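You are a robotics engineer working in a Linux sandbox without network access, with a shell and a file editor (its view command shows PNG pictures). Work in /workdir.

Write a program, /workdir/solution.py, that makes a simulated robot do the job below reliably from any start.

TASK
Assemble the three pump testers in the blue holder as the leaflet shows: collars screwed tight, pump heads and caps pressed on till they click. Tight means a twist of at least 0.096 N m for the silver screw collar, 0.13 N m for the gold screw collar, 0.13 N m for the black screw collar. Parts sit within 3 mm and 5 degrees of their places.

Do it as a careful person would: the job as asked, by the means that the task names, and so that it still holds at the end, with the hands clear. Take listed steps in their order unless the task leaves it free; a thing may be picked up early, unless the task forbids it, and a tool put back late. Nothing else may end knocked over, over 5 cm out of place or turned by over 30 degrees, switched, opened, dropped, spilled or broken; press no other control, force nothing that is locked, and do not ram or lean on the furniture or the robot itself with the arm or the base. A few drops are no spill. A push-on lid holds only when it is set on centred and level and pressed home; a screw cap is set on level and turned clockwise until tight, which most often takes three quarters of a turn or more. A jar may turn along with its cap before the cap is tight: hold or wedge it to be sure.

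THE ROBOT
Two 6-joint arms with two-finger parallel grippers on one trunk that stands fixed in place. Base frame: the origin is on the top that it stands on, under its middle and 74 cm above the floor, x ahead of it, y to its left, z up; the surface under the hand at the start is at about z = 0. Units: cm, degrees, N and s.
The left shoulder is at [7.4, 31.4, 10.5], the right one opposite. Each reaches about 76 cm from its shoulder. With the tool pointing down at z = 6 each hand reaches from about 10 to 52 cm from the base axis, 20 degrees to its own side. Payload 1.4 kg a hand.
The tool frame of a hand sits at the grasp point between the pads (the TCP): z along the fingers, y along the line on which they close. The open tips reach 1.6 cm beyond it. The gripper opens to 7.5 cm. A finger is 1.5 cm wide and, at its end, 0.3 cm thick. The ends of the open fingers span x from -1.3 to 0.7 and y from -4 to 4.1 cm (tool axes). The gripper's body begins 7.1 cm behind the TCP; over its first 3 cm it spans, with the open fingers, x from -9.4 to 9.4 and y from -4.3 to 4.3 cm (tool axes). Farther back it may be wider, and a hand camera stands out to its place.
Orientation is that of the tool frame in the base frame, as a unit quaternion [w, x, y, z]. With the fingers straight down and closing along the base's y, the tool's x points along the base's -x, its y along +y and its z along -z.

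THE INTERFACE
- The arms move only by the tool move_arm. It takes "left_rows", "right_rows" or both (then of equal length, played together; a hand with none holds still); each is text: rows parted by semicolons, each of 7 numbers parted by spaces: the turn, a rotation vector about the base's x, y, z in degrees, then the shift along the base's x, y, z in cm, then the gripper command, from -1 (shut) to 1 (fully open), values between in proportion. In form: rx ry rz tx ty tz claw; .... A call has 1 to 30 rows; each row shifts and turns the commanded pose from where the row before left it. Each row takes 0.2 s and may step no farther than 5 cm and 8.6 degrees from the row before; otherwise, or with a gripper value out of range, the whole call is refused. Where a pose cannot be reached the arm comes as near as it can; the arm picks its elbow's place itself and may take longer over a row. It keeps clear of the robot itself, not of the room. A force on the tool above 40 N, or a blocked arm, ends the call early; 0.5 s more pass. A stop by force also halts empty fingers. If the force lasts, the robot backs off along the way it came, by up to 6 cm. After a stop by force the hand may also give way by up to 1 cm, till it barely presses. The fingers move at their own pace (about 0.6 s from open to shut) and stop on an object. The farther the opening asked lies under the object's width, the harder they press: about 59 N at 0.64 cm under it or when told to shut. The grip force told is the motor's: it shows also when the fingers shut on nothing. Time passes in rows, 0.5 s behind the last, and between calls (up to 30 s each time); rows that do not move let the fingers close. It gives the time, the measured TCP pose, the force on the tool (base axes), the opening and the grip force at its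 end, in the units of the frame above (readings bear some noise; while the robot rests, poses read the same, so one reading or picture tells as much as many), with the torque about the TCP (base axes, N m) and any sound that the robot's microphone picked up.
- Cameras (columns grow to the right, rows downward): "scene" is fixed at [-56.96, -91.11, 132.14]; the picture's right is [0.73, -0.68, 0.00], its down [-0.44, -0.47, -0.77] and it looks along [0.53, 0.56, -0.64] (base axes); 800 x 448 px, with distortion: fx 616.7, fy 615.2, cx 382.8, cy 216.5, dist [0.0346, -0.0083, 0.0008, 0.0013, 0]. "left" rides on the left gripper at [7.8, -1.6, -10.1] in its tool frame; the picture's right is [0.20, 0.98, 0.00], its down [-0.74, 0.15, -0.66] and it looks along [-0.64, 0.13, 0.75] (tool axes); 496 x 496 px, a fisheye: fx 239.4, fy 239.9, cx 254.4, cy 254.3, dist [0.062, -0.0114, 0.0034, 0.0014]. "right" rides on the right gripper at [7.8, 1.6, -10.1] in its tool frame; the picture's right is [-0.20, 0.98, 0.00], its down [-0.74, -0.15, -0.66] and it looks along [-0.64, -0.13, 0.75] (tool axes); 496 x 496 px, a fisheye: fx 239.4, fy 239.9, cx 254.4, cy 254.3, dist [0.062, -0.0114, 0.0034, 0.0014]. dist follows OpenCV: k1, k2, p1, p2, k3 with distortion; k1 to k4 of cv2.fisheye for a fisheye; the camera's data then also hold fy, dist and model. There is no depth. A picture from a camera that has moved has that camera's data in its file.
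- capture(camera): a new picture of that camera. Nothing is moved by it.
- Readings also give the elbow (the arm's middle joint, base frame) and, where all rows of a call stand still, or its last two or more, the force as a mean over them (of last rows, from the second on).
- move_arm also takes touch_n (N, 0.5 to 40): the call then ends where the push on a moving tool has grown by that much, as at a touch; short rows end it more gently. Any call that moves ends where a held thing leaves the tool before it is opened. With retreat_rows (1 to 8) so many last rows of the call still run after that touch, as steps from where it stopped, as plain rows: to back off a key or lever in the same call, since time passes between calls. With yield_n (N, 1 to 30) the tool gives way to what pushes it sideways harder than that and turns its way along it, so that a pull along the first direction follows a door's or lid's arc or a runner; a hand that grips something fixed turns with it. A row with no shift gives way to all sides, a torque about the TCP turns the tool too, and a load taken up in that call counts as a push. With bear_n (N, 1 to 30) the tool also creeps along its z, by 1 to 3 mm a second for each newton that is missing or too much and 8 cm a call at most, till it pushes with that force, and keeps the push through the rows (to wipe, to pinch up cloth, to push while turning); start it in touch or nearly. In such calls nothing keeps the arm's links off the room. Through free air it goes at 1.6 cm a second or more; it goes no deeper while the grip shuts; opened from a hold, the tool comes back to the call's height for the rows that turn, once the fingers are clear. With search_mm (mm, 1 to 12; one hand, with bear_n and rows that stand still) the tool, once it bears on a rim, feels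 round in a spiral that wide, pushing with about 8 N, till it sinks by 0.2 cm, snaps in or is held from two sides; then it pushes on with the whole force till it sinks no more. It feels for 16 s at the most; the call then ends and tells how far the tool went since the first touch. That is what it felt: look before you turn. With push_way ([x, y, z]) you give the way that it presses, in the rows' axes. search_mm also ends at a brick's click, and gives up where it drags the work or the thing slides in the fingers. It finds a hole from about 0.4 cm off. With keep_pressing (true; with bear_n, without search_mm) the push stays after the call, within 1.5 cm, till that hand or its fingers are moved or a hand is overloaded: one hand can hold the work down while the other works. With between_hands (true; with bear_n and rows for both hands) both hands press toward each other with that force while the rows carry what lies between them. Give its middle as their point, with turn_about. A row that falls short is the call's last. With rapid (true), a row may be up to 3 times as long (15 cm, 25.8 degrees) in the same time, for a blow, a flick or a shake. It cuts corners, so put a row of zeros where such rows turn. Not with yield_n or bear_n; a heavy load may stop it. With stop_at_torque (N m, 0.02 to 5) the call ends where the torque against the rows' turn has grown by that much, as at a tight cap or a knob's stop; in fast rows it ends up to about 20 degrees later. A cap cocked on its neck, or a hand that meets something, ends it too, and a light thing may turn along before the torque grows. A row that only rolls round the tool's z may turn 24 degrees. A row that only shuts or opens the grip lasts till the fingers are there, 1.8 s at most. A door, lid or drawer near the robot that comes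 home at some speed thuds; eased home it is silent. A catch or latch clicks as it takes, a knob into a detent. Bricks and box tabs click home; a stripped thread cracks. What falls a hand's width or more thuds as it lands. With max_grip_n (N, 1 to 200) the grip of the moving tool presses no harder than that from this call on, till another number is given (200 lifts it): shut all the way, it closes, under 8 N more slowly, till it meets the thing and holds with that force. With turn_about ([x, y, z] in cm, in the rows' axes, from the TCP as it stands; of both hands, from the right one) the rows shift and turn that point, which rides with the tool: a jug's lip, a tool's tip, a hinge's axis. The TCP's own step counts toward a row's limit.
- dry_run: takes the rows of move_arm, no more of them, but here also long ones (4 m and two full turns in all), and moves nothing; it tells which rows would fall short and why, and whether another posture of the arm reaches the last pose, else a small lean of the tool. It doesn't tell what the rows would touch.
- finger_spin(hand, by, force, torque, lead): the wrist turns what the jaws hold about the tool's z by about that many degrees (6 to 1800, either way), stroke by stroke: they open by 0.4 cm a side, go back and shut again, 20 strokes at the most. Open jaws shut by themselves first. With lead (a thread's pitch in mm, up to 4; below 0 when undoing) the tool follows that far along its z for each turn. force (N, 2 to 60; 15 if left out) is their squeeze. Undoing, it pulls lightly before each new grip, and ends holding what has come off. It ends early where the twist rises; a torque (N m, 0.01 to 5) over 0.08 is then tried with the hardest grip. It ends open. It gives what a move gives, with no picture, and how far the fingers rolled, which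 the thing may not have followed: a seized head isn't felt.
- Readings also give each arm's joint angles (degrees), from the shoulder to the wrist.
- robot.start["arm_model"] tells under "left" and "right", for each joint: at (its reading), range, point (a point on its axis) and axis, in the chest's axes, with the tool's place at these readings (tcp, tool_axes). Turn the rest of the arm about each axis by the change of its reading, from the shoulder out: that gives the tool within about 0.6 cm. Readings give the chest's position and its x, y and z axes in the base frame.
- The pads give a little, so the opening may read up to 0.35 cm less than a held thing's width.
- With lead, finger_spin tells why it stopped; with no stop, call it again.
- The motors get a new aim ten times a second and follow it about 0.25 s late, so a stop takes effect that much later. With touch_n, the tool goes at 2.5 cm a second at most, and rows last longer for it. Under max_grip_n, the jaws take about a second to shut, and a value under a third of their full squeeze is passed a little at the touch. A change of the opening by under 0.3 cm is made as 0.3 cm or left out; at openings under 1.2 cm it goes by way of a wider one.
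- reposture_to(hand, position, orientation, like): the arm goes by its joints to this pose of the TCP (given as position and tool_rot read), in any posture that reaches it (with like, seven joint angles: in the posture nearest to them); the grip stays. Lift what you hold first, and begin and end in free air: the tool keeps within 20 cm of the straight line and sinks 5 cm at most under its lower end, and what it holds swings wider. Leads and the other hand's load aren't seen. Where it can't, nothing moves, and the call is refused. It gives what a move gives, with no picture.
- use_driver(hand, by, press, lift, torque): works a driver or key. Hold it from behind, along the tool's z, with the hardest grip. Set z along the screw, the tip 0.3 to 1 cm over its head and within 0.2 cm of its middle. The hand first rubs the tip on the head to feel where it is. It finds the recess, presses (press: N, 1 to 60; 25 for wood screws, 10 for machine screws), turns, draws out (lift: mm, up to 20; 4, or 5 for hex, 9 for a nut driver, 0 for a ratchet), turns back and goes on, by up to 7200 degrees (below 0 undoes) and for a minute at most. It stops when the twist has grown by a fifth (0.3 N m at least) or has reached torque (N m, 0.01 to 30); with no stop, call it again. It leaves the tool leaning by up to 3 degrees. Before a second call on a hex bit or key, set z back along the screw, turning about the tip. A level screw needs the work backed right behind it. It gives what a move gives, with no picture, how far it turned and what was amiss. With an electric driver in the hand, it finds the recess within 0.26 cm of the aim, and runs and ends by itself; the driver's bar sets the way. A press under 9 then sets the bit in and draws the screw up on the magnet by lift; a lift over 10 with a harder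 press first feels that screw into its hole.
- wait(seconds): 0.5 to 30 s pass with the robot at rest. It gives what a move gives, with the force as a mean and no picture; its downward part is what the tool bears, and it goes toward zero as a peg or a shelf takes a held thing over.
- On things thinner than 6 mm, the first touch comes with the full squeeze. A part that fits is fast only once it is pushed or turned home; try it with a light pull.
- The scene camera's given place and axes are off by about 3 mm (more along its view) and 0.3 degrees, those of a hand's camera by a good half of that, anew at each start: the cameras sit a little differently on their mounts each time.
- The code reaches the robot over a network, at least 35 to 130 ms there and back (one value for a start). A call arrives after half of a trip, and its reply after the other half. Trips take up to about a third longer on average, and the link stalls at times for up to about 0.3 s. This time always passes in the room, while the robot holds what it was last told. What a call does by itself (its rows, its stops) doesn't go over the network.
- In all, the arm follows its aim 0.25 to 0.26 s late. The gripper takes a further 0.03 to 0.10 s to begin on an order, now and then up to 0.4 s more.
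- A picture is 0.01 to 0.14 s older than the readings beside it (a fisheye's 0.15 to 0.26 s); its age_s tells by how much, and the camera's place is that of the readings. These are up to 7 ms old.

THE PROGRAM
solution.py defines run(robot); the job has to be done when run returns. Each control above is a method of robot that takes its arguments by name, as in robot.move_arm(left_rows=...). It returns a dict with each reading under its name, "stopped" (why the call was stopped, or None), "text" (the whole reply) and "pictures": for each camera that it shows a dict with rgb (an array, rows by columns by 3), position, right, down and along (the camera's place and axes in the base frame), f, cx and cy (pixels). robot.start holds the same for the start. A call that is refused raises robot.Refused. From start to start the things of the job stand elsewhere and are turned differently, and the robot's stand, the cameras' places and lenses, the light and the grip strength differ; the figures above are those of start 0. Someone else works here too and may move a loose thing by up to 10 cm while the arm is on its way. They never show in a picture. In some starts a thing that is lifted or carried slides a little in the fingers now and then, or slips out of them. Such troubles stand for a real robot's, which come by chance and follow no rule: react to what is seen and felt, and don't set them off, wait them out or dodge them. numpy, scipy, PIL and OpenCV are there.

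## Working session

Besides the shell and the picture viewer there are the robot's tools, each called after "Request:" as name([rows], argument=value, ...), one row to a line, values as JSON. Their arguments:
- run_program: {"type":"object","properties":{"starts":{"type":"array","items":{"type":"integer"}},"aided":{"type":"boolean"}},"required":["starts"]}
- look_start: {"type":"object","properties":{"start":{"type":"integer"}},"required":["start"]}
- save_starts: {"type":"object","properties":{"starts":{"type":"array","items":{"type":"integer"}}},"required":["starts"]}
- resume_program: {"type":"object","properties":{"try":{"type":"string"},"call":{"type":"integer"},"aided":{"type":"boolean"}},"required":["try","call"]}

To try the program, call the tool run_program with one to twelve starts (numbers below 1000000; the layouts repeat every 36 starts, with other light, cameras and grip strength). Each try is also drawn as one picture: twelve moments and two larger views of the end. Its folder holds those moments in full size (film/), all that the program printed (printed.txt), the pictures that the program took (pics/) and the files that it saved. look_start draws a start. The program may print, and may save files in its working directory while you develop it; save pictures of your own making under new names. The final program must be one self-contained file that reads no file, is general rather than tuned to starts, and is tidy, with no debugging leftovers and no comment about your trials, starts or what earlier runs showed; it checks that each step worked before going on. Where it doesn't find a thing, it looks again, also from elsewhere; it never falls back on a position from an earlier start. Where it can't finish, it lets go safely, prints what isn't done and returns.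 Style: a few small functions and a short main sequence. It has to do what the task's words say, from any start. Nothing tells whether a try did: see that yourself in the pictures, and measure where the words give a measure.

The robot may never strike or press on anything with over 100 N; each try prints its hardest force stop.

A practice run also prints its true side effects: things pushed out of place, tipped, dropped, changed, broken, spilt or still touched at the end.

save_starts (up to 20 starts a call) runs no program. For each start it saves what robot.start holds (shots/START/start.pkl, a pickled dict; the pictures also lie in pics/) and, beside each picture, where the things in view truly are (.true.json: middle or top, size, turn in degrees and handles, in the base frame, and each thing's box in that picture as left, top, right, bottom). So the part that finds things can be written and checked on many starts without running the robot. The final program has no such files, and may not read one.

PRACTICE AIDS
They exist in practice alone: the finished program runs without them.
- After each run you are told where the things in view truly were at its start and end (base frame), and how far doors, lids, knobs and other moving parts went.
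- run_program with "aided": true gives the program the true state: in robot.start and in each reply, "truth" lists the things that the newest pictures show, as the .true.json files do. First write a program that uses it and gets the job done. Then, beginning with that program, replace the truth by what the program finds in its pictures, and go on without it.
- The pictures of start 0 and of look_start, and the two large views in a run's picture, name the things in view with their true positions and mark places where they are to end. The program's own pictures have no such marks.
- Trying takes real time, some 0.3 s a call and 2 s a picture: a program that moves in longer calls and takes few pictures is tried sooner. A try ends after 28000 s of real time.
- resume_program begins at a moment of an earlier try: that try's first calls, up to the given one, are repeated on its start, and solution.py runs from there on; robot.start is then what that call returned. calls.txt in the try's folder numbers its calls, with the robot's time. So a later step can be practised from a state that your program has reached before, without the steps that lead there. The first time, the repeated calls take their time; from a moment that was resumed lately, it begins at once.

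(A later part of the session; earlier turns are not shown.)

Request:
run_program(starts=[182,183,184,185,186,187], aided=true)

```text
start 182: the program ran to its end; ended at 5715 s after 2762 calls; force stops 0; side effects: none; picture: runs/053_start182/film.png
truly, at the start (base frame, cm): serum tester bottle middle [29.7, -4.9, 4.1], turned -119.0 degrees; short dip tube pump middle [38.0, 43.0, 8.5], turned -90.0 degrees; foundation tester bottle middle [38.7, 11.0, 4.6], turned 89.0 degrees; medium dip tube pump middle [38.0, 55.0, 8.0], turned -90.0 degrees; cleanser tester bottle middle [21.4, 5.9, 5.3], turned 27.0 degrees; long dip tube pump middle [38.0, 49.0, 7.3], turned -90.0 degrees; silver screw collar middle [17.3, -12.9, 0.9], turned -146.0 degrees; silver pump head middle [18.5, 33.4, 0.8], turned -91.0 degrees; silver rimmed cap middle [29.9, 36.6, 1.4], turned 37.0 degrees; gold screw collar middle [25.6, -13.6, 0.9], turned 86.0 degrees; gold pump head middle [20.7, 44.0, 0.8], turned 180.0 degrees; gold rimmed cap middle [16.6, 19.5, 1.6], turned -72.0 degrees; black screw collar middle [29.7, -31.1, 0.9], turned 161.0 degrees; black pump head middle [23.1, 29.7, 0.8], turned -120.0 degrees; black rimmed cap middle [32.9, -13.3, 1.8], turned -119.0 degrees; carton leaflet middle [50.6, 41.0, 13.3], turned 90.0 degrees
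truly, at the end (base frame, cm): serum tester bottle middle [29.7, -4.9, 4.1], turned -119.0 degrees; short dip tube pump middle [38.0, 43.0, 8.5], turned -151.0 degrees; foundation tester bottle middle [38.7, 11.0, 4.6], turned 89.0 degrees; medium dip tube pump middle [38.0, 55.1, 8.0], turned -55.0 degrees; cleanser tester bottle middle [21.4, 5.9, 5.3], turned 27.0 degrees; long dip tube pump middle [38.1, 49.0, 7.3], turned -114.0 degrees; silver screw collar middle [26.5, 52.2, 0.9], turned -5.0 degrees; silver pump head middle [27.4, 61.4, 0.8], turned -42.0 degrees; silver rimmed cap middle [16.7, 52.6, 2.5], turned -49.0 degrees; gold screw collar middle [15.5, -7.8, 1.4], turned -149.0 degrees; gold pump head middle [25.0, 44.2, 0.8], turned 3.0 degrees; gold rimmed cap middle [17.6, 19.8, 1.6], turned 70.0 degrees; black pump head middle [22.7, -14.6, 0.9], turned -51.0 degrees; black rimmed cap middle [28.1, -22.2, 1.8], turned -149.0 degrees; carton leaflet middle [50.6, 41.0, 13.3], turned 90.0 degrees
[2762 5715] Not done: serum bottle, foundation bottle, cleanser bottle
[2762 5715] spu:ok fpu:ok cpu:ok sco:ok fco:GIVE cco:GIVE she:ok fhe:GIVE che:BAD sca:ok fca:ok cca:ok
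[2762 5715] DEV ABORT
[2762 5715] cpu 2442

start 183: the program ran to its end; ended at 1545 s after 1027 calls; force stops 0; side effects: pt head cleanser is still touched; picture: runs/053_start183/film.png
truly, at the start (base frame, cm): serum tester bottle middle [5.9, 15.5, 4.1], turned -11.0 degrees; short dip tube pump middle [38.0, 43.0, 8.5], turned -90.0 degrees; foundation tester bottle middle [22.3, -17.3, 4.6], turned -172.0 degrees; medium dip tube pump middle [38.0, 55.0, 8.0], turned -90.0 degrees; cleanser tester bottle middle [14.9, -17.1, 5.3], turned 123.0 degrees; long dip tube pump middle [38.0, 49.0, 7.3], turned -90.0 degrees; silver screw collar middle [39.6, 13.5, 0.9], turned -94.0 degrees; silver pump head middle [23.6, 10.9, 0.8], turned 111.0 degrees; silver rimmed cap middle [28.4, 42.0, 1.4], turned -167.0 degrees; gold screw collar middle [15.1, 10.1, 0.9], turned 37.0 degrees; gold pump head middle [18.1, 20.4, 0.8], turned -29.0 degrees; gold rimmed cap middle [27.8, 58.3, 1.6], turned 63.0 degrees; black screw collar middle [33.0, -7.8, 0.9], turned -10.0 degrees; black pump head middle [20.6, 43.5, 0.8], turned -114.0 degrees; black rimmed cap middle [12.2, 0.8, 1.8], turned -31.0 degrees; tester leaflet middle [53.6, -4.7, 13.3], turned -89.0 degrees
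truly, at the end (base frame, cm): serum tester bottle middle [5.9, 15.5, 4.1], turned -11.0 degrees; short dip tube pump middle [38.1, 43.1, 8.5], turned 29.0 degrees; foundation tester bottle middle [22.3, -17.3, 4.6], turned -172.0 degrees; medium dip tube pump middle [38.0, 55.1, 8.0], turned -93.0 degrees; cleanser tester bottle middle [14.9, -17.1, 5.3], turned 123.0 degrees; long dip tube pump middle [38.0, 49.0, 7.3], turned -103.0 degrees; silver screw collar middle [19.5, 33.7, 0.9], turned -74.0 degrees; silver pump head middle [19.6, 52.6, 0.8], turned 21.0 degrees; silver rimmed cap middle [28.4, 42.0, 1.4], turned -167.0 degrees; gold screw collar middle [14.7, 9.7, 0.9], turned 45.0 degrees; gold pump head middle [18.0, 20.4, 0.8], turned -30.0 degrees; gold rimmed cap middle [27.8, 58.3, 1.6], turned 63.0 degrees; black screw collar middle [29.3, -5.4, 0.9], turned 21.0 degrees; black pump head middle [31.4, 9.3, 24.1], turned 47.0 degrees; black rimmed cap middle [12.2, 0.8, 1.8], turned -31.0 degrees; tester leaflet middle [53.6, -4.7, 13.3], turned -89.0 degrees
[1027 1545] While clearing the hands: no room to put the cleanser head down as it is held.
[1027 1545] While clearing the hands: no room to put the cleanser head down as it is held.
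[1027 1545] While clearing the hands: no room to put the cleanser head down as it is held.
[1027 1545] Not done: serum bottle, foundation bottle, cleanser bottle, serum cap, foundation cap, cleanser cap
[1027 1545] spu:ok fpu:ok cpu:ok sco:ok fco:GIVE cco:ok she:BAD fhe:GIVE che:BAD
[1027 1545] cpu 331

start 184: the program ran to its end; ended at 1639 s after 952 calls; force stops 0; side effects: pt head serum is still touched; picture: runs/053_start184/film.png
truly, at the start (base frame, cm): serum tester bottle middle [16.9, 2.8, 4.1], turned -109.0 degrees; foundation tester bottle middle [22.3, -4.3, 4.6], turned 48.0 degrees; medium dip tube pump middle [38.0, 55.0, 8.0], turned -90.0 degrees; cleanser tester bottle middle [29.9, -6.0, 5.3], turned 136.0 degrees; long dip tube pump middle [38.0, 49.0, 7.3], turned -90.0 degrees; silver screw collar middle [23.2, 2.6, 0.9], turned -56.0 degrees; silver pump head middle [19.7, 27.6, 0.8], turned 169.0 degrees; silver rimmed cap middle [10.3, 46.3, 1.4], turned 88.0 degrees; gold screw collar middle [34.5, -13.9, 0.9], turned -59.0 degrees; gold pump head middle [30.7, 53.1, 0.8], turned -9.0 degrees; gold rimmed cap middle [19.5, 50.6, 1.6], turned 104.0 degrees; black screw collar middle [37.3, 11.3, 0.9], turned -25.0 degrees; black pump head middle [24.6, 58.5, 0.8], turned 66.0 degrees; black rimmed cap middle [9.4, -9.0, 1.8], turned -71.0 degrees; tester leaflet middle [54.3, -8.4, 13.3], turned -90.0 degrees; carton leaflet middle [50.6, 41.0, 13.3], turned 90.0 degrees
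truly, at the end (base frame, cm): serum tester bottle middle [16.9, 2.8, 4.1], turned -109.0 degrees; short dip tube pump middle [38.1, 43.0, 8.5], turned -160.0 degrees; foundation tester bottle middle [22.3, -4.3, 4.6], turned 48.0 degrees; medium dip tube pump middle [38.0, 55.1, 8.0], turned -75.0 degrees; cleanser tester bottle middle [29.9, -6.0, 5.3], turned 136.0 degrees; long dip tube pump middle [38.0, 49.1, 7.3], turned -111.0 degrees; silver screw collar middle [28.1, 43.9, 0.9], turned 40.0 degrees; silver pump head middle [32.5, 26.4, 34.4], turned -80.0 degrees; silver rimmed cap middle [10.3, 46.3, 1.4], turned 88.0 degrees; gold screw collar middle [17.6, 12.9, 0.9], turned -91.0 degrees; gold pump head middle [30.7, 53.1, 0.8], turned -9.0 degrees; gold rimmed cap middle [19.5, 50.6, 1.6], turned 104.0 degrees; black pump head middle [24.6, 58.5, 0.8], turned 66.0 degrees; black rimmed cap middle [9.4, -9.0, 1.8], turned -71.0 degrees; carton leaflet middle [50.6, 41.0, 13.3], turned 90.0 degrees
truly, parts that move: brown shipping carton left top flap turns from 90 (shut) to 0 (open) degrees: 0 at the start, 0 to 0 on the way, 0 at the end; brown shipping carton front top flap turns from 90 (shut) to 0 (open) degrees: 0 at the start, 0 to 0 on the way, 0 at the end
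[951 1638] While clearing the hands: no room to put the serum head down as it is held.
[952 1639] While clearing the hands: no room to put the serum head down as it is held.
[952 1639] While clearing the hands: no room to put the serum head down as it is held.
[952 1639] Not done: serum bottle, foundation bottle, cleanser bottle, foundation head, cleanser head, serum cap, foundation cap, cleanser cap
[952 1639] spu:ok fpu:ok cpu:ok sco:ok fco:ok cco:GIVE she:BAD
[952 1639] cpu 478

start 185: the program ran to its end; ended at 1877 s after 2419 calls; force stops 0; side effects: none; picture: runs/053_start185/film.png
truly, at the start (base frame, cm): foundation tester bottle middle [31.8, -52.7, 4.6], turned -44.0 degrees; medium dip tube pump middle [38.0, 15.0, 8.0], turned -90.0 degrees; cleanser tester bottle middle [48.5, -71.5, 5.3], turned 115.0 degrees; long dip tube pump middle [38.0, 9.0, 7.3], turned -90.0 degrees; silver screw collar middle [37.0, -21.8, 0.9], turned 166.0 degrees; silver rimmed cap middle [30.7, -0.5, 1.4], turned 75.0 degrees; gold screw collar middle [18.8, -44.7, 0.9], turned -172.0 degrees; gold rimmed cap middle [22.5, -3.5, 1.6], turned -86.0 degrees; black screw collar middle [39.4, -30.4, 0.9], turned -51.0 degrees; black pump head middle [18.0, 6.7, 0.8], turned 109.0 degrees; black rimmed cap middle [14.3, -52.1, 1.8], turned 44.0 degrees; tester leaflet middle [53.9, -44.5, 13.3], turned -90.0 degrees; carton leaflet middle [50.6, 1.0, 13.3], turned 90.0 degrees; label feeder middle [77.9, 21.5, 3.8], turned 90.0 degrees; shipping label middle [80.5, 21.5, 7.5], turned 90.0 degrees; red tape gun middle [78.1, 6.1, 2.9], turned -170.0 degrees
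truly, at the end (base frame, cm): serum tester bottle middle [14.6, -22.8, 4.1], turned 43.0 degrees; short dip tube pump middle [38.0, 2.9, 8.5], turned -146.0 degrees; foundation tester bottle middle [31.8, -52.7, 4.6], turned -44.0 degrees; medium dip tube pump middle [38.0, 15.0, 8.0], turned 98.0 degrees; cleanser tester bottle middle [48.5, -71.5, 5.3], turned 115.0 degrees; long dip tube pump middle [38.0, 9.1, 7.3], turned -98.0 degrees; silver screw collar middle [27.0, 9.7, 0.9], turned -172.0 degrees; silver pump head middle [27.5, 21.6, 0.7], turned 46.0 degrees; silver rimmed cap middle [16.0, 14.6, 1.5], turned -27.0 degrees; gold screw collar middle [19.2, -32.1, 0.9], turned -143.0 degrees; gold pump head middle [7.8, -19.0, 0.8], turned 48.0 degrees; gold rimmed cap middle [16.7, 0.5, 1.6], turned 25.0 degrees; black screw collar middle [24.6, -45.1, 0.9], turned -81.0 degrees; black pump head middle [30.2, -63.1, 0.8], turned -28.0 degrees; black rimmed cap middle [17.0, -54.8, 1.7], turned -40.0 degrees; tester leaflet middle [53.9, -44.5, 13.3], turned -90.0 degrees
truly, parts that move: brown shipping carton back top flap turns from 90 (shut) to 0 (open) degrees: 0 at the start, 0 to 0 on the way, 0 at the end; brown shipping carton left top flap turns from 90 (shut) to 0 (open) degrees: 0 at the start, 0 to 0 on the way, 0 at the end; brown shipping carton front top flap turns from 90 (shut) to 0 (open) degrees: 0 at the start, 0 to 0 on the way, 0 at the end; brown shipping carton back wall turns from 90 (shut) to 0 (open) degrees: 178 at the start, 178 to 178 on the way, 178 at the end; brown shipping carton right top flap turns from 90 (shut) to 0 (open) degrees: -0 at the start, -0 to -0 on the way, -0 at the end
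[2419 1877] Not done: serum bottle, foundation bottle, cleanser bottle
[2419 1877] spu:ok fpu:ok cpu:ok sco:ok fco:ok cco:ok she:BAD fhe:GIVE che:ok sca:ok fca:ok cca:ok
[2419 1877] cpu 682

start 186: the program ran to its end; ended at 4173 s after 1828 calls; force stops 0; side effects: pt head serum is still touched; picture: runs/053_start186/film.png
truly, at the start (base frame, cm): serum tester bottle middle [26.8, -8.1, 4.1], turned -91.0 degrees; short dip tube pump middle [33.0, 38.0, 8.5], turned -90.0 degrees; foundation tester bottle middle [15.7, -29.5, 4.6], turned 4.0 degrees; medium dip tube pump middle [33.0, 50.0, 8.0], turned -90.0 degrees; cleanser tester bottle middle [17.4, -11.5, 5.3], turned -152.0 degrees; long dip tube pump middle [33.0, 44.0, 7.3], turned -90.0 degrees; silver screw collar middle [23.7, -16.8, 0.9], turned 126.0 degrees; silver pump head middle [33.0, 18.7, 0.8], turned -5.0 degrees; silver rimmed cap middle [16.6, 0.3, 1.4], turned -160.0 degrees; gold screw collar middle [12.0, 16.2, 0.9], turned -86.0 degrees; gold pump head middle [18.4, 15.3, 0.8], turned 51.0 degrees; gold rimmed cap middle [25.4, 56.3, 1.6], turned -172.0 degrees; black screw collar middle [34.6, -0.9, 0.9], turned 162.0 degrees; black pump head middle [13.2, 24.9, 0.8], turned 177.0 degrees; black rimmed cap middle [33.0, 7.8, 1.8], turned -114.0 degrees; tester leaflet middle [49.3, -13.3, 13.3], turned -91.0 degrees
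truly, at the end (base frame, cm): 
truly, parts that move: brown shipping carton back top flap turns from 90 (shut) to 0 (open) degrees: 0 at the start, 0 to 0 on the way, 0 at the end
[1827 4171] While clearing the hands: no room to put the serum head down as it is held.
[1828 4173] While clearing the hands: no room to put the serum head down as it is held.
[1828 4173] While clearing the hands: no room to put the serum head down as it is held.
[1828 4173] Not done: serum bottle, foundation bottle, cleanser bottle, foundation head, cleanser head, serum cap, foundation cap, cleanser cap
[1828 4173] spu:ok fpu:ok cpu:ok sco:ok fco:GIVE cco:GIVE she:BAD
[1828 4173] cpu 1725

start 187: the program ran to its end; ended at 2444 s after 1515 calls; force stops 0; side effects: pt head foundation is still touched; picture: runs/053_start187/film.png
truly, at the start (base frame, cm): serum tester bottle middle [13.7, -47.7, 4.1], turned 35.0 degrees; short dip tube pump middle [38.0, 3.0, 8.5], turned -90.0 degrees; foundation tester bottle middle [37.9, -48.4, 4.6], turned -8.0 degrees; medium dip tube pump middle [38.0, 15.0, 8.0], turned -90.0 degrees; cleanser tester bottle middle [22.4, -72.6, 5.3], turned 26.0 degrees; long dip tube pump middle [38.0, 9.0, 7.3], turned -90.0 degrees; silver screw collar middle [35.2, -57.8, 0.9], turned -66.0 degrees; silver pump head middle [38.4, -20.5, 0.8], turned -11.0 degrees; silver rimmed cap middle [17.4, 6.8, 1.4], turned 173.0 degrees; gold screw collar middle [19.0, -12.2, 0.9], turned -154.0 degrees; gold pump head middle [23.1, -23.3, 0.8], turned -163.0 degrees; gold rimmed cap middle [31.0, 0.0, 1.6], turned 111.0 degrees; black screw collar middle [29.1, -53.6, 0.9], turned 113.0 degrees; black pump head middle [11.3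, -6.5, 0.8], turned -59.0 degrees; black rimmed cap middle [21.1, -29.0, 1.8], turned 72.0 degrees; tester leaflet middle [51.2, -48.4, 13.3], turned -89.0 degrees
truly, at the end (base frame, cm): serum tester bottle middle [13.7, -47.7, 4.1], turned 35.0 degrees; short dip tube pump middle [38.1, 3.0, 8.5], turned -132.0 degrees; foundation tester bottle middle [37.9, -48.4, 4.6], turned -8.0 degrees; cleanser tester bottle middle [22.4, -72.6, 5.3], turned 26.0 degrees; silver screw collar middle [40.2, -56.9, 0.9], turned -90.0 degrees; silver pump head middle [38.5, -20.8, 0.8], turned -11.0 degrees; silver rimmed cap middle [16.6, -58.9, 1.5], turned -103.0 degrees; gold screw collar middle [21.8, -17.0, 0.9], turned -56.0 degrees; gold pump head middle [28.7, -22.6, 36.6], turned -158.0 degrees; black screw collar middle [25.1, -53.7, 0.9], turned 106.0 degrees; black pump head middle [11.3, -6.5, 0.8], turned -59.0 degrees; black rimmed cap middle [21.1, -29.0, 1.8], turned 72.0 degrees; carton leaflet middle [50.6, 1.0, 13.3], turned 90.0 degrees
[1515 2444] While clearing the hands: no room to put the foundation head down as it is held.
[1515 2444] While clearing the hands: no room to put the foundation head down as it is held.
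[1515 2444] While clearing the hands: no room to put the foundation head down as it is held.
[1515 2444] Not done: serum bottle, foundation bottle, cleanser bottle, cleanser head, serum cap, foundation cap, cleanser cap
[1515 2444] spu:ok fpu:GIVE cpu:ok sco:GIVE fco:GIVE cco:GIVE she:GIVE fhe:ok
[1515 2444] ! cpu 607
```

```bash
cd /workdir && ls && wc -l src/*.py && ls runs | tail -20
```

```text
__pycache__
a.txt
a1.py
a2.py
a3.py
a4.py
aid.py
b.txt
build.sh
cal1.py
cell0.pkl
cell19.pkl
cell33.pkl
cell6.pkl
cell8.pkl
cell8r.pkl
cells
chk.py
core.py
crop.py
db.py
dev.py
dev_solution.py
drop.py
drop2.py
dv.py
e1.py
e2.py
e3.py
e4.py
e5.py
ed.py
edges.pkl
eps.py
fake.py
final_v1.py
final_v2.py
final_v3.py
geo.py
harness_solution.py
head_solution.py
hold.py
j1.py
j2.py
j3.py
j4.py
j5.py
k1.py
k2.py
k3.py
k4.py
k5.py
k6.py
k7.py
k8.py
k9.py
kin.py
lift_solution.py
m1.py
m2.py
m3.py
m4.py
mem.txt
mkviews.py
mont.py
n1.py
n2.py
n3.py
n4.py
n5.py
n6.py
o1.txt
o2.txt
ov.py
p1.py
p1_030_start62.pkl
p1_031_start52.pkl
p2.py
p3.py
p3_030_start62.pkl
p3_031_start52.pkl
p4.py
p5.py
p6.py
pa1.py
pa2.py
pa3.py
pa4.py
pa5.py
pics
plotl.py
poses.pkl
poses2.pkl
q1.py
q2.py
q3.py
q4.py
q5.py
r1.py
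r1a.pkl
r1b.pkl
r2.py
r3.py
r4.py
raw.py
runs
s1.pkl
s1.py
s10.py
s11.py
s12.py
s13.py
s14.py
s15.py
s16.pkl
s16.py
s17.py
s18.py
s19.py
s2.py
s20.py
s21.py
s22.py
s23.py
s24.py
s25.pkl
s25.py
s26.py
s27.py
s28.py
s29.py
s3.pkl
s3.py
s30.py
s31.py
s32.py
s4.pkl
s4.py
s5.py
s6.py
s7.py
s8.py
s9.py
seg.py
shots
shotsdb.py
solution.py
src
src_old1
src_old10
src_old11
src_old12
src_old13
src_old14
src_old2
src_old3
src_old4
src_old5
src_old6
src_old7
src_old8
src_old9
start0
t1.py
t2.py
t3.py
t4.py
t5.py
t6.py
t7.py
t8.py
t9.py
tb.py
tr.py
truth.py
u1.py
u10.py
u11.py
u12.py
u13.py
u2.py
u3.py
u4.py
u5.py
u6.py
u7.py
u8.py
u9.py
v
views.pkl
w1.py
w10.pkl
w10.py
w11.py
w12.py
w13.py
w14.py
w15.py
w2.py
w3.py
w4.py
w5.py
w6.py
w7.py
w8.py
w9.py
xp.py
z1.py
z10.py
z2.py
z3.py
z4.py
z5.pkl
z5.py
z6.py
z7.py
z8.py
z9.py
   332 src/a_base.py
   326 src/b_arm.py
   335 src/c_cell.py
   208 src/d_parts.py
   306 src/e_sight.py
   201 src/f_plan.py
   391 src/g_skills.py
   163 src/h_main.py
  2262 total
049_start1031
049_start1032
049_start1033
049_start1034
049_start1035
049_start1036
049_start1037
049_start1038
049_start1039
050_start1034
051_start1034
051_start206
051_start242
052_start1035
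053_start182
053_start183
053_start184
053_start185
053_start186
053_start187
```

```bash
cd /workdir && cat src/h_main.py
```

```text
# ---------------------------------------------------------------- the job

def explore(cell):
    """Calibrates both arms on the holder, then finds the leaflet and the parts."""
    find_holder(cell)
    for arm in cell.arms:
        calibrate_arm(cell, arm)
        survey(cell, arm, table_points(cell, arm), cell.views)
    for view in cell.views:
        edges = fit_holder(cell, view, np.repeat([0.5 * DEG, 0.3], 3))[1]
        view.edges = edges if len(edges) > 100 else []
    calibrate(cell, matching_rays(cell.views))
    find_fixtures(cell)
    for part in cell.parts:
        if part.kind == "pump":
            part.go(part.racked(cell))
    find_parts(cell, [part for part in cell.parts if part.p is None], cell.views)
    cell.unknown_height, cell.views = 0, []


def fell_home(cell, part):
    """Whether a part that slipped out over its seat, or over the rack, has dropped in there."""
    seat = part.seated(cell)
    for home in [seat] + [part.racked(cell)] * (part.kind == "pump"):
        if norm((part.missed[0] - home.p)[:2]) < 2 and part.missed[0][2] > home.middle[2] + 0.35:
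            part.go(home)
            if shows(cell, part, tries=2):
                part.engaged = home is seat
                return True
            part.p = None
    return False


def look_round(cell, centre, radius, views):
    """Adds to the views till they show the table round a point."""
    for arm in sorted(cell.arms, key=lambda arm: arm.is_parked):
        points = table_points(cell, arm)
        points = points[norm((points - centre)[:, :2]) < radius]
        if len(points) > 8:
            survey(cell, arm, points, views)


def find_bottle(cell, bottle, views):
    """Gives a pose to a bottle, however it has come to lie, if its paint shows in the pictures."""
    spots = [spot for height in (2, 5) for spot in painted_spots(cell, bottle, views, cell.furniture(), height)[:2]]
    guess, score = max((tumbled(cell, bottle, spot, views) for spot in spots), key=lambda found: found[1], default=(None, 0))
    if score > 0.6:
        for arm in sorted(cell.arms, key=lambda arm: abs(arm.shoulder[1] - guess.p[1])):
            survey(cell, arm, guess.middle + grid(*[(-3, 0, 3)] * 2, (0, 2)), views)
        guess, score = tumbled(cell, bottle, guess.middle, views)
    if score > 0.92:
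        bottle.go(guess)
        orient(cell, bottle, views)


def follow_knocks(cell, fallen, views):
    """Looks for the loose parts round a fallen one that the pictures no longer show at their places."""
    for part in cell.parts:
        if part is not fallen and part.p is not None and part.on_table and norm(part.middle - fallen.middle) < 22:
            hiding, before = cell.furniture() + cell.part_solids([part]), part.placed(np.zeros(3), np.eye(3))
            if len(near := best_views(views, part.middle, hiding, 3)) > 1 and weigh(part, near, 0.75, hiding)[1] < 0.33:
                part.lost("is knocked away", fell=True)
                if part.kind != "bottle":
                    find_parts(cell, [part], views, True, 0.45)
                    part.go(before if part.p is None else part)


def search(cell, part):
    """Looks for a lost part, first round where it was and then all over the table."""
    cell.unknown_height = part.tester.height + 0.4 if part.kind == "bottle" else 4
    views = []
    for radius, enough in (13, 0.36), (25, 0.36), (200, 0.36), (200, 0.27):
        look_round(cell, *(part.missed[0], radius) if part.missed else (UP, 200), views)
        if part.kind == "bottle":
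            find_bottle(cell, part, views)
        else:
            find_parts(cell, [part], views, part.fell or radius > 13, enough)
        if part.p is not None:
            height, cell.unknown_height = cell.unknown_height, 0
            if part.kind == "bottle":
                return follow_knocks(cell, part, views)
            if hold_scores(cell, part).max() > 0:
                return
            part.p, cell.unknown_height = None, height
    raise Hopeless(f"the {part} is not to be found")


def back_off(cell):
    """After a trouble: lifts the working hand clear, and puts down what it holds."""
    for arm in cell.arms:
        if arm.is_parked:
            continue
        if not arm.part and arm.opening == 0:
            release(arm, 4.5)
        else:
            arm.lift(arm.part.seated(cell).rise + 0.5 if arm.part else 4.5)
        if part := arm.part:
            has_slid(cell, arm)
            spots = [part.racked(cell)] if part.kind == "pump" else free_spots(cell, part)
            set_down(cell, arm, max(spots, key=lambda spot: placing(cell, arm, spot)[0]))
            if part.fell and part.kind == "bottle":
                raise part.lost("may lie otherwise than thought", fell=True)


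def next_move(cell, parts):
    """Makes one carry toward getting the parts of a step seated."""
    while part := next((part for part in cell.parts if part.p is None), None):
        if not (part.fell and part.kind != "bottle" and fell_home(cell, part)):
            search(cell, part)
    for part in parts:
        if part.engaged and not part.done:
            part.go(part.seated(cell).moved(sideways(REST[part.kind] / 2 * UP)))
    early = hemmed_in(cell) if not any(part.done for part in cell.parts) else None
    part, move = early or choose(cell, [part for part in parts if part.fell] or parts)
    pick(cell, part, move)
    if move.goal.on_table:
        set_down(cell, move.arm, move.goal)
    else:
        seat(cell, move.arm, part)


def assemble(cell):
    """Works through the leaflet's steps, and tries again where something goes wrong."""
    troubled = False
    for _ in range(45):
        if not (left := [part for part in cell.parts if not part.done]):
            return
        try:
            if troubled:
                back_off(cell)
            troubled = False
            next_move(cell, [part for part in left if part.kind == left[0].kind])
        except Trouble as trouble:
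            print(f"Trying again: {trouble}.")
            troubled = True
    raise Hopeless("too many tries")


def wind_up(cell):
    """Puts down what is still held, and parks both arms."""
    for _ in range(3):
        try:
            back_off(cell)
            for arm in cell.arms:
                cell.park(arm)
            return
        except Trouble as trouble:
            print(f"While clearing the hands: {trouble}.")


def run(robot):
    cell = Cell(robot)
    cell.parts = [Part(kind, tester) for kind in KINDS for tester in TESTERS]
    try:
        explore(cell)
        assemble(cell)
    except (Trouble, Hopeless) as trouble:
        print(f"Stopping: {trouble}.")
    wind_up(cell)
    left = [str(part) for part in cell.parts if not part.done]
    print("Not done: " + ", ".join(left) if left else "All three testers are assembled.")
```

```bash
cd /workdir && cat src/a_base.py
```

```text
"""Assemble the three pump testers in the blue holder, step by step as the leaflet shows.

Both arms first calibrate themselves by looking at the holder. The loose parts are found with
the hand cameras, looked at again just before each grasp, and checked after each step.
Units: cm, radians, N. Joint angles follow the right arm's sign convention for both arms.
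"""
import re
from dataclasses import dataclass, field
from itertools import combinations, islice, product

import cv2
import numpy as np
from scipy.ndimage import maximum_filter
from scipy.optimize import linear_sum_assignment
from scipy.sparse.csgraph import dijkstra
from scipy.spatial.transform import Rotation

DEG = np.pi / 180
UP = np.array([0.0, 0.0, 1.0])
RANDOM = np.random.default_rng(0)


class Trouble(Exception):
    """A step did not work out."""


class Hopeless(Exception):
    """There is no use in trying again."""


# ---------------------------------------------------------------- geometry

def turn(axis, angle):
    """Rotation matrices about the coordinate axis 0, 1 or 2."""
    angle = np.asarray(angle, float)
    i, j = (axis + 1) % 3, (axis + 2) % 3
    R = np.zeros(angle.shape + (3, 3))
    R[..., axis, axis] = 1
    R[..., i, i] = R[..., j, j] = np.cos(angle)
    R[..., j, i], R[..., i, j] = np.sin(angle), -np.sin(angle)
    return R


def exp(vector):
    return Rotation.from_rotvec(vector).as_matrix()


def log(R):
    return Rotation.from_matrix(R).as_rotvec()


def norm(v):
    return np.linalg.norm(v, axis=-1)


def unit(v):
    return v / np.maximum(norm(v), 1e-12)[..., None]


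def vec(*values):
    return np.array(values, float)


def sideways(shift):
    """A shift as a motion (shift, turn)."""
    return np.r_[shift, 0, 0, 0]


def grid(*axes):
    return np.array(list(product(*axes)), float)


def solve(residual, x, sigma, centre=None, robust=None, rounds=4):
    """Gauss-Newton with a Gaussian prior and Cauchy weights; gives x and its information."""
    centre = x if centre is None else centre
    for _ in range(rounds):
        r = residual(x)
        J = np.array([(residual(x + step) - r) * 1e3 for step in np.diag(sigma) * 1e-3]).T
        weight = 1 / (1 + (r / robust) ** 2) if robust else np.ones(len(r))
        H = (J.T * weight) @ J + np.eye(len(x))
        x = x - sigma * np.linalg.solve(H, J.T @ (weight * r) + (x - centre) / sigma)
    return x, H / np.outer(sigma, sigma)


# ---------------------------------------------------------------- kinematics

SIDE = {"left": 1, "right": -1}
DOWN = np.diag([-1.0, 1.0, -1.0])
LOWEST = vec(-140, -80, 12, -85, 22, -118) * DEG
HIGHEST = vec(140, 110, 168, 88, 158, 118) * DEG
UPPER_ARM, FOREARM, WRIST, TOOL = 26.4, vec(24.5, 0, 6), 7.4, vec(4.4, 0, 16.626)


def links(shoulder, q):
    """Origins and axes of the six links; the last are those of the tool."""
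    q1, q2, q3, q4, q5, q6 = np.moveaxis(q, -1, 0)
    R1 = turn(2, q1)
    R2, R3, R4 = (R1 @ turn(1, a) for a in (q2, q2 + q3 - np.pi / 2, q2 + q3 + q4 - np.pi))
    R5 = R4 @ turn(0, np.pi / 2 - q5)
    R6 = R5 @ DOWN @ turn(2, q6)
    steps = [np.broadcast_to(shoulder, R1.shape[:-1]), R1 @ vec(2, 0, 0),
             R2 @ UP * UPPER_ARM, R3 @ FOREARM, -R4 @ UP * WRIST, R6 @ TOOL]
    return np.cumsum(steps, axis=0), [R1, R2, R3, R4, R5, R6]


def forward(shoulder, q):
    P, R = links(shoulder, q)
    return P[5], R[5]


def inverse(shoulder, p, R):
    """Joint angles for tool poses; NaN where the arm is too short."""
    w = p - R @ TOOL - shoulder
    q1 = np.arctan2(w[..., 1], w[..., 0])
    local = turn(2, -q1) @ R
    pitch = np.arctan2(-local[..., 0, 2], -local[..., 2, 2])
    q5 = np.arccos(np.clip(local[..., 1, 2], -1, 1))
    rest = DOWN @ turn(0, q5 - np.pi / 2) @ turn(1, -pitch) @ local
    out = np.hypot(w[..., 0], w[..., 1]) - 2 + WRIST * np.sin(pitch)
    up = w[..., 2] + WRIST * np.cos(pitch)
    a, b = UPPER_ARM, norm(FOREARM)
    with np.errstate(invalid="ignore"):
        bend = np.arccos((out ** 2 + up ** 2 - a * a - b * b) / (2 * a * b))
    q2 = np.arctan2(out, up) - np.arctan2(b * np.sin(bend), a + b * np.cos(bend))
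    q3 = bend + np.arctan2(FOREARM[2], FOREARM[0])
    q6 = np.arctan2(rest[..., 1, 0], rest[..., 0, 0])
    return np.stack([q1, q2, q3, pitch + np.pi - q2 - q3, q5, q6], -1)


def jacobian(q, point=np.zeros(3)):
    """How a point of the tool shifts, and how the tool turns, with each joint."""
    P, R = links(np.zeros(3), q)
    axes = np.array([R[0][..., 2], *[R[1][..., 1]] * 3, -R[3][..., 0], R[5][..., 2]])
    shifts = np.cross(axes, P[5] + R[5] @ point - P[[0, 1, 2, 3, 4, 4]])
    return np.moveaxis(np.concatenate([shifts, axes], -1), 0, -1)


def gravity(q):
    """Rough torques of the arm's weight on its four middle joints (N m)."""
    P, R = links(np.zeros(3), q)
    masses = [(1.5, (P[1] + P[2]) / 2), (1.0, (P[2] + P[3]) / 2), (0.8, P[4] + R[3] @ vec(3, 0, 1)),
              (0.55, P[4] + R[5] @ vec(0.5, 0, 7))]
    axes = [R[0][..., 1]] * 3 + [-R[3][..., 0]]
    moments = [sum(0.098 * m * (at - P[j + 1]) for m, at in masses[j:]) for j in range(4)]
    return np.stack([(np.cross(UP, moment) * axis).sum(-1) for moment, axis in zip(moments, axes)], -1)


def attitude(yaw, tilt, roll=0.0):
    """Tool axes tilted from straight down toward `yaw`; the fingers close level but for the roll."""
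    return turn(2, yaw) @ turn(0, roll) @ turn(1, -np.asarray(tilt)) @ DOWN


# ---------------------------------------------------------------- collision model

FINGER = np.array([(x, y, z, r) for z, y, r, xs in (
    (1.35, 0.15, 0.27, (-0.35, 0.4)), (0.5, 0.25, 0.45, (-0.9, 0.3)), (-0.6, 0.3, 0.5, (-1.7, -0.7, 0.3)),
    (-2, 0.6, 0.8, (-2.5, -1.3, 0)), (-3.7, 0.9, 1.15, (-3.6, -1.9, -0.2)),
    (-5.7, 1.2, 1.6, (-5.4, -3, -0.5)), (-6.9, 1.2, 1.4, (-8,))) for x in xs])
PALM = np.array([(x, y, -8.4, 2.2) for x in (-7.4, -4.4, -1.2) for y in (-2.6, 0, 2.6)]
                + [(-4.4, 0, z, 3.2) for z in (-12, -15.5)])
BOOM = np.array([(1.5, -0.7, -12.6, 1.2), (5, -1.2, -12.5, 1.2), (8.4, -1.6, -10.8, 1.7), (10.3, -1.6, -12.3, 2.1)])
COLUMN = 4.4  # radius of an arm's foot
LIMBS = {1: [(0, 0, z, 4.6) for z in (9, 15, 21, 26.4)], 2: [(x, 0, 6, 4.2) for x in (4, 10, 16, 21)],
         3: [(0, 0, 0, 4.5), (3.5, 0, -2.5, 3.5), (4.5, 0, -7.4, 3.5), (7.3, 0, -7.4, 3.6)]}


def hand_balls(side, opening):
    finger = FINGER + vec(0, opening / 2, 0, 0)
    return np.vstack([BOOM * vec(1, side, 1, 1), finger, finger * vec(1, -1, 1, 1), PALM])


def arm_balls(shoulder, q, hand):
    """Centres (n, balls, 3) and radii of the balls that cover the limbs and then the hand."""
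    P, R = links(shoulder, q)
    sets = [(k, np.array(balls)) for k, balls in LIMBS.items()] + [(5, hand)]
    centres = [P[k][:, None] + balls[:, :3] @ R[k].transpose(0, 2, 1) for k, balls in sets]
    return np.concatenate(centres, 1), np.concatenate([balls[:, 3] for _, balls in sets])


@dataclass
class Solid:
    """A box whose upright edges are rounded by `radius`; with no width it is a cylinder."""
    centre: np.ndarray
    half: np.ndarray
    radius: float = 0.0
    R: np.ndarray = field(default_factory=lambda: np.eye(3))

    def distance(self, points):
        d = np.abs((points - self.centre) @ self.R) - self.half
        flat = np.hypot(np.maximum(d[..., 0], 0), np.maximum(d[..., 1], 0)) - self.radius
        return np.hypot(np.maximum(flat, 0), np.maximum(d[..., 2], 0))

    def moved(self, p, R):
        return Solid(p + R @ self.centre, self.half, self.radius, R @ self.R)


def box(low, high):
    return Solid(np.add(low, high) / 2, np.subtract(high, low) / 2)


def post(x, y, radius, top, foot=0.0):
    return Solid(vec(x, y, (foot + top) / 2), vec(0, 0, (top - foot) / 2), radius)


def clearance(shoulder, q, hand, solids):
    """How far the arm stays from the solids, the table and itself, at each posture."""
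    centres, radii = arm_balls(shoulder, q, hand)
    limbs = sum(map(len, LIMBS.values()))
    free = ((centres[..., 2] - radii) * np.where(radii < 0.5, 5, 1.4)).min(1)
    column = post(*shoulder[:2], COLUMN, 14)
    free = np.minimum(free, (column.distance(centres[:, limbs:]) - radii[limbs:]).min(1))
    between = norm(centres[:, limbs + 2:, None][:, ::2] - centres[:, None, :8])
    free = np.minimum(free, 1 + 2 * (between - radii[limbs + 2::2, None] - radii[:8]).min((1, 2)))
    low, high = centres.min((0, 1)) - 8, centres.max((0, 1)) + 8
    for solid in solids:
        if norm(solid.centre - np.clip(solid.centre, low, high)) < norm(solid.half) + solid.radius:
            free = np.minimum(free, (solid.distance(centres) - radii).min(1))
    return free


# The controller keeps a hand clear of both arms. Roughly, it sees the hand as these balls, and
# the arms as rows of (link, solid, skin); the last row counts for the other arm only.
GUARDED_FINGER = np.array([(-0.4, -1.7, 0.45, 1.7), (0.55, -0.45, 1.2, 0.85), (-2.5, 0.65, 0.05, 0.25),
                           (-3.6, 0.6, -1.15, 0.35), (-4.75, 0.05, -2.8, 0.95)])
GUARDED_PALM = np.array([(-7.75, 2.55, -6.55, 2.55), (-4.2, 2.1, -6.35, 2.75), (0.05, 3.35, -5.65, 1.45),
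                         (-0.25, 1.85, -3.05, 1.9), (-0.7, 3.15, -7.85, 1.7), (-4.6, 0.3, -14.1, 3.3)])
GUARDED_BOOM = np.array([(8.8, -2.2, -9.55, 1.4), (11.05, -2.25, -13.85, 1.4), (8, -0.35, -10.7, 0.55)])
KEEP_OUT = ((0, Solid(vec(-0.1, 0, -8.15), vec(0.45, 7.35, 3.1), 3.4), 0), (1, Solid(vec(0.9, 0, -0.5), vec(0, 0, 0.2)), 5.25),
            (1, Solid(vec(2.6, 0, -0.1), vec(1.15, 0, 0.75), 1.5), 1.05), (2, Solid(vec(0.35, 0, 13.3), vec(0.5, 1.4, 13)), 1.9),
            (2, Solid(vec(0.2, 0, 26.2), vec(0, 2.1, 0)), 3.6), (3, Solid(vec(11.8, 0, 6), vec(12, 1, 0)), 3.1))
PARKED = vec(55, -42, 120, 55, 90, 0) * DEG


def parked(side):
    return PARKED * vec(side, 1, 1, 1, 1, 1)


def allowed_room(side, motors, opening):
    """About how far a hand stays from where the controller stops it, at its own arm or at the other, parked one."""
    half = np.vstack([GUARDED_FINGER + vec(0, opening / 2, 0, 0), GUARDED_PALM])
    hand = np.vstack([half, half * vec(1, -1, 1, 1), GUARDED_BOOM * vec(1, side, 1, 1)])
    p, R = forward(np.zeros(3), motors)
    centres, room = p[:, None] + hand[:, :3] @ R.transpose(0, 2, 1), []
    for points, posture, rows in (centres, motors, KEEP_OUT[:-1]), (centres + vec(0, 60 * side, 0), parked(-side)[None], KEEP_OUT):
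        P, R = links(np.zeros(3), posture)
        local = [points] + [(points - P[k][:, None]) @ R[k] for k in range(3)]
        room += [(solid.distance(local[link]) - hand[:, 3]).min(1) - skin for link, solid, skin in rows]
    return np.min(room, 0)


STAND = [post(0, 0, 5.3, 11), Solid(vec(-7.5, 0, 33), vec(0, 0, 25), 4, turn(1, -0.32)),
         box((2.4, 20, 0), (9.6, 40, 0.5)), box((2.4, -40, 0), (9.6, -20, 0.5))]


# ---------------------------------------------------------------- cameras

class View:
    """A hand camera's picture with its fisheye lens and the pose (R, t) from which it was taken."""

    def __init__(self, picture):
        self.rgb = np.asarray(picture["rgb"], np.float32)
        self.R = np.array([picture[key] for key in ("right", "down", "along")]).T
        self.t = np.array(picture["position"], float)
        self.focal, self.middle = vec(picture["f"], picture["fy"]), vec(picture["cx"], picture["cy"])
        self.bend, self.field, self.wood = [*picture["dist"][3::-1], 1], None, None

    def lens(self, X):
        """Pixels of points in the camera's own frame."""
        r = np.hypot(X[..., 0], X[..., 1]) + 1e-9
        angle = np.arctan2(r, X[..., 2])
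        return X[..., :2] * (angle * np.polyval(self.bend, angle * angle) / r)[..., None] * self.focal + self.middle

    def project(self, points):
        return self.lens((points - self.t) @ self.R)

    def rays(self, pixels):
        """Directions of pixels in the camera's own frame."""
        flat = (pixels - self.middle) / self.focal
        angle = bent = norm(flat)
        for _ in range(10):
            angle = bent / np.polyval(self.bend, angle * angle)
        return np.concatenate([unit(flat) * np.sin(angle)[..., None], np.cos(angle)[..., None]], -1)


def sample(image, pixels):
    """Values of an image at pixels of any shape; zero outside."""
    flat = pixels.reshape(-1, 2).astype(np.float32)
    padded = np.resize(flat, (len(flat) // 1024 + 1, 1024, 2))
    values = cv2.remap(image, padded, None, cv2.INTER_LINEAR)
    return values.reshape(-1, *image.shape[2:])[:len(flat)].reshape(*pixels.shape[:-1], *image.shape[2:])


def blueness(rgb):
    return (rgb[..., 2] - rgb[..., 0]) / (rgb[..., 2] + rgb[..., 0] + 12)


def outline(corners, counts, inward=1):
    """Edge marks round a flat polygon: rows of (point, direction along, direction to the inside)."""
    corners = np.array(corners, float)
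    normal = unit(np.cross(corners[1] - corners[0], corners[2] - corners[1]))
    marks = []
    for a, b, n in zip(corners, np.roll(corners, -1, 0), counts):
        along = unit(b - a)
        marks += [(a + (b - a) * (i + 1) / (n + 1), along, inward * np.cross(normal, along)) for i in range(n)]
    return np.array(marks)


def rectangle(x0, x1, y0, y1, z):
    return [(x0, y0, z), (x1, y0, z), (x1, y1, z), (x0, y1, z)]


def edge_normals(view, marks):
    """Pixels of edge marks (in the camera's frame) and the image normals that point inside."""
    at = view.lens(marks[:, 0])
    along, inside = (view.lens(marks[:, 0] + 0.01 * marks[:, i]) - at for i in (1, 2))
    normal = unit(along[:, ::-1] * vec(-1, 1))
    return at, normal * np.where((normal * inside).sum(1) < 0, -1, 1)[:, None]


def profiles(image, at, normal, reach):
    """Image values along the normals, in quarter pixels from -reach - 2 to reach + 2."""
    steps = np.arange(-reach - 2, reach + 2.01, 0.25)
    line = at[:, None] + steps[:, None] * normal[:, None]
    return np.mean([sample(image, line + k * (normal[:, ::-1] * vec(-1, 1))[:, None]) for k in (-0.8, 0, 0.8)], 0)


def steepest(strength, reach):
    """Place (pixels along the normal) and height of the peak of each row of edge strengths."""
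    k = np.clip(strength.argmax(1), 1, strength.shape[1] - 2)
    a, b, c = (strength[np.arange(len(k)), k + i] for i in (-1, 0, 1))
    offset = (k + np.clip(0.5 * (a - c) / (a - 2 * b + c - 1e-6), -1, 1)) / 4 - reach
    return offset, np.where(np.abs(offset) < reach - 0.3, b, 0)
```

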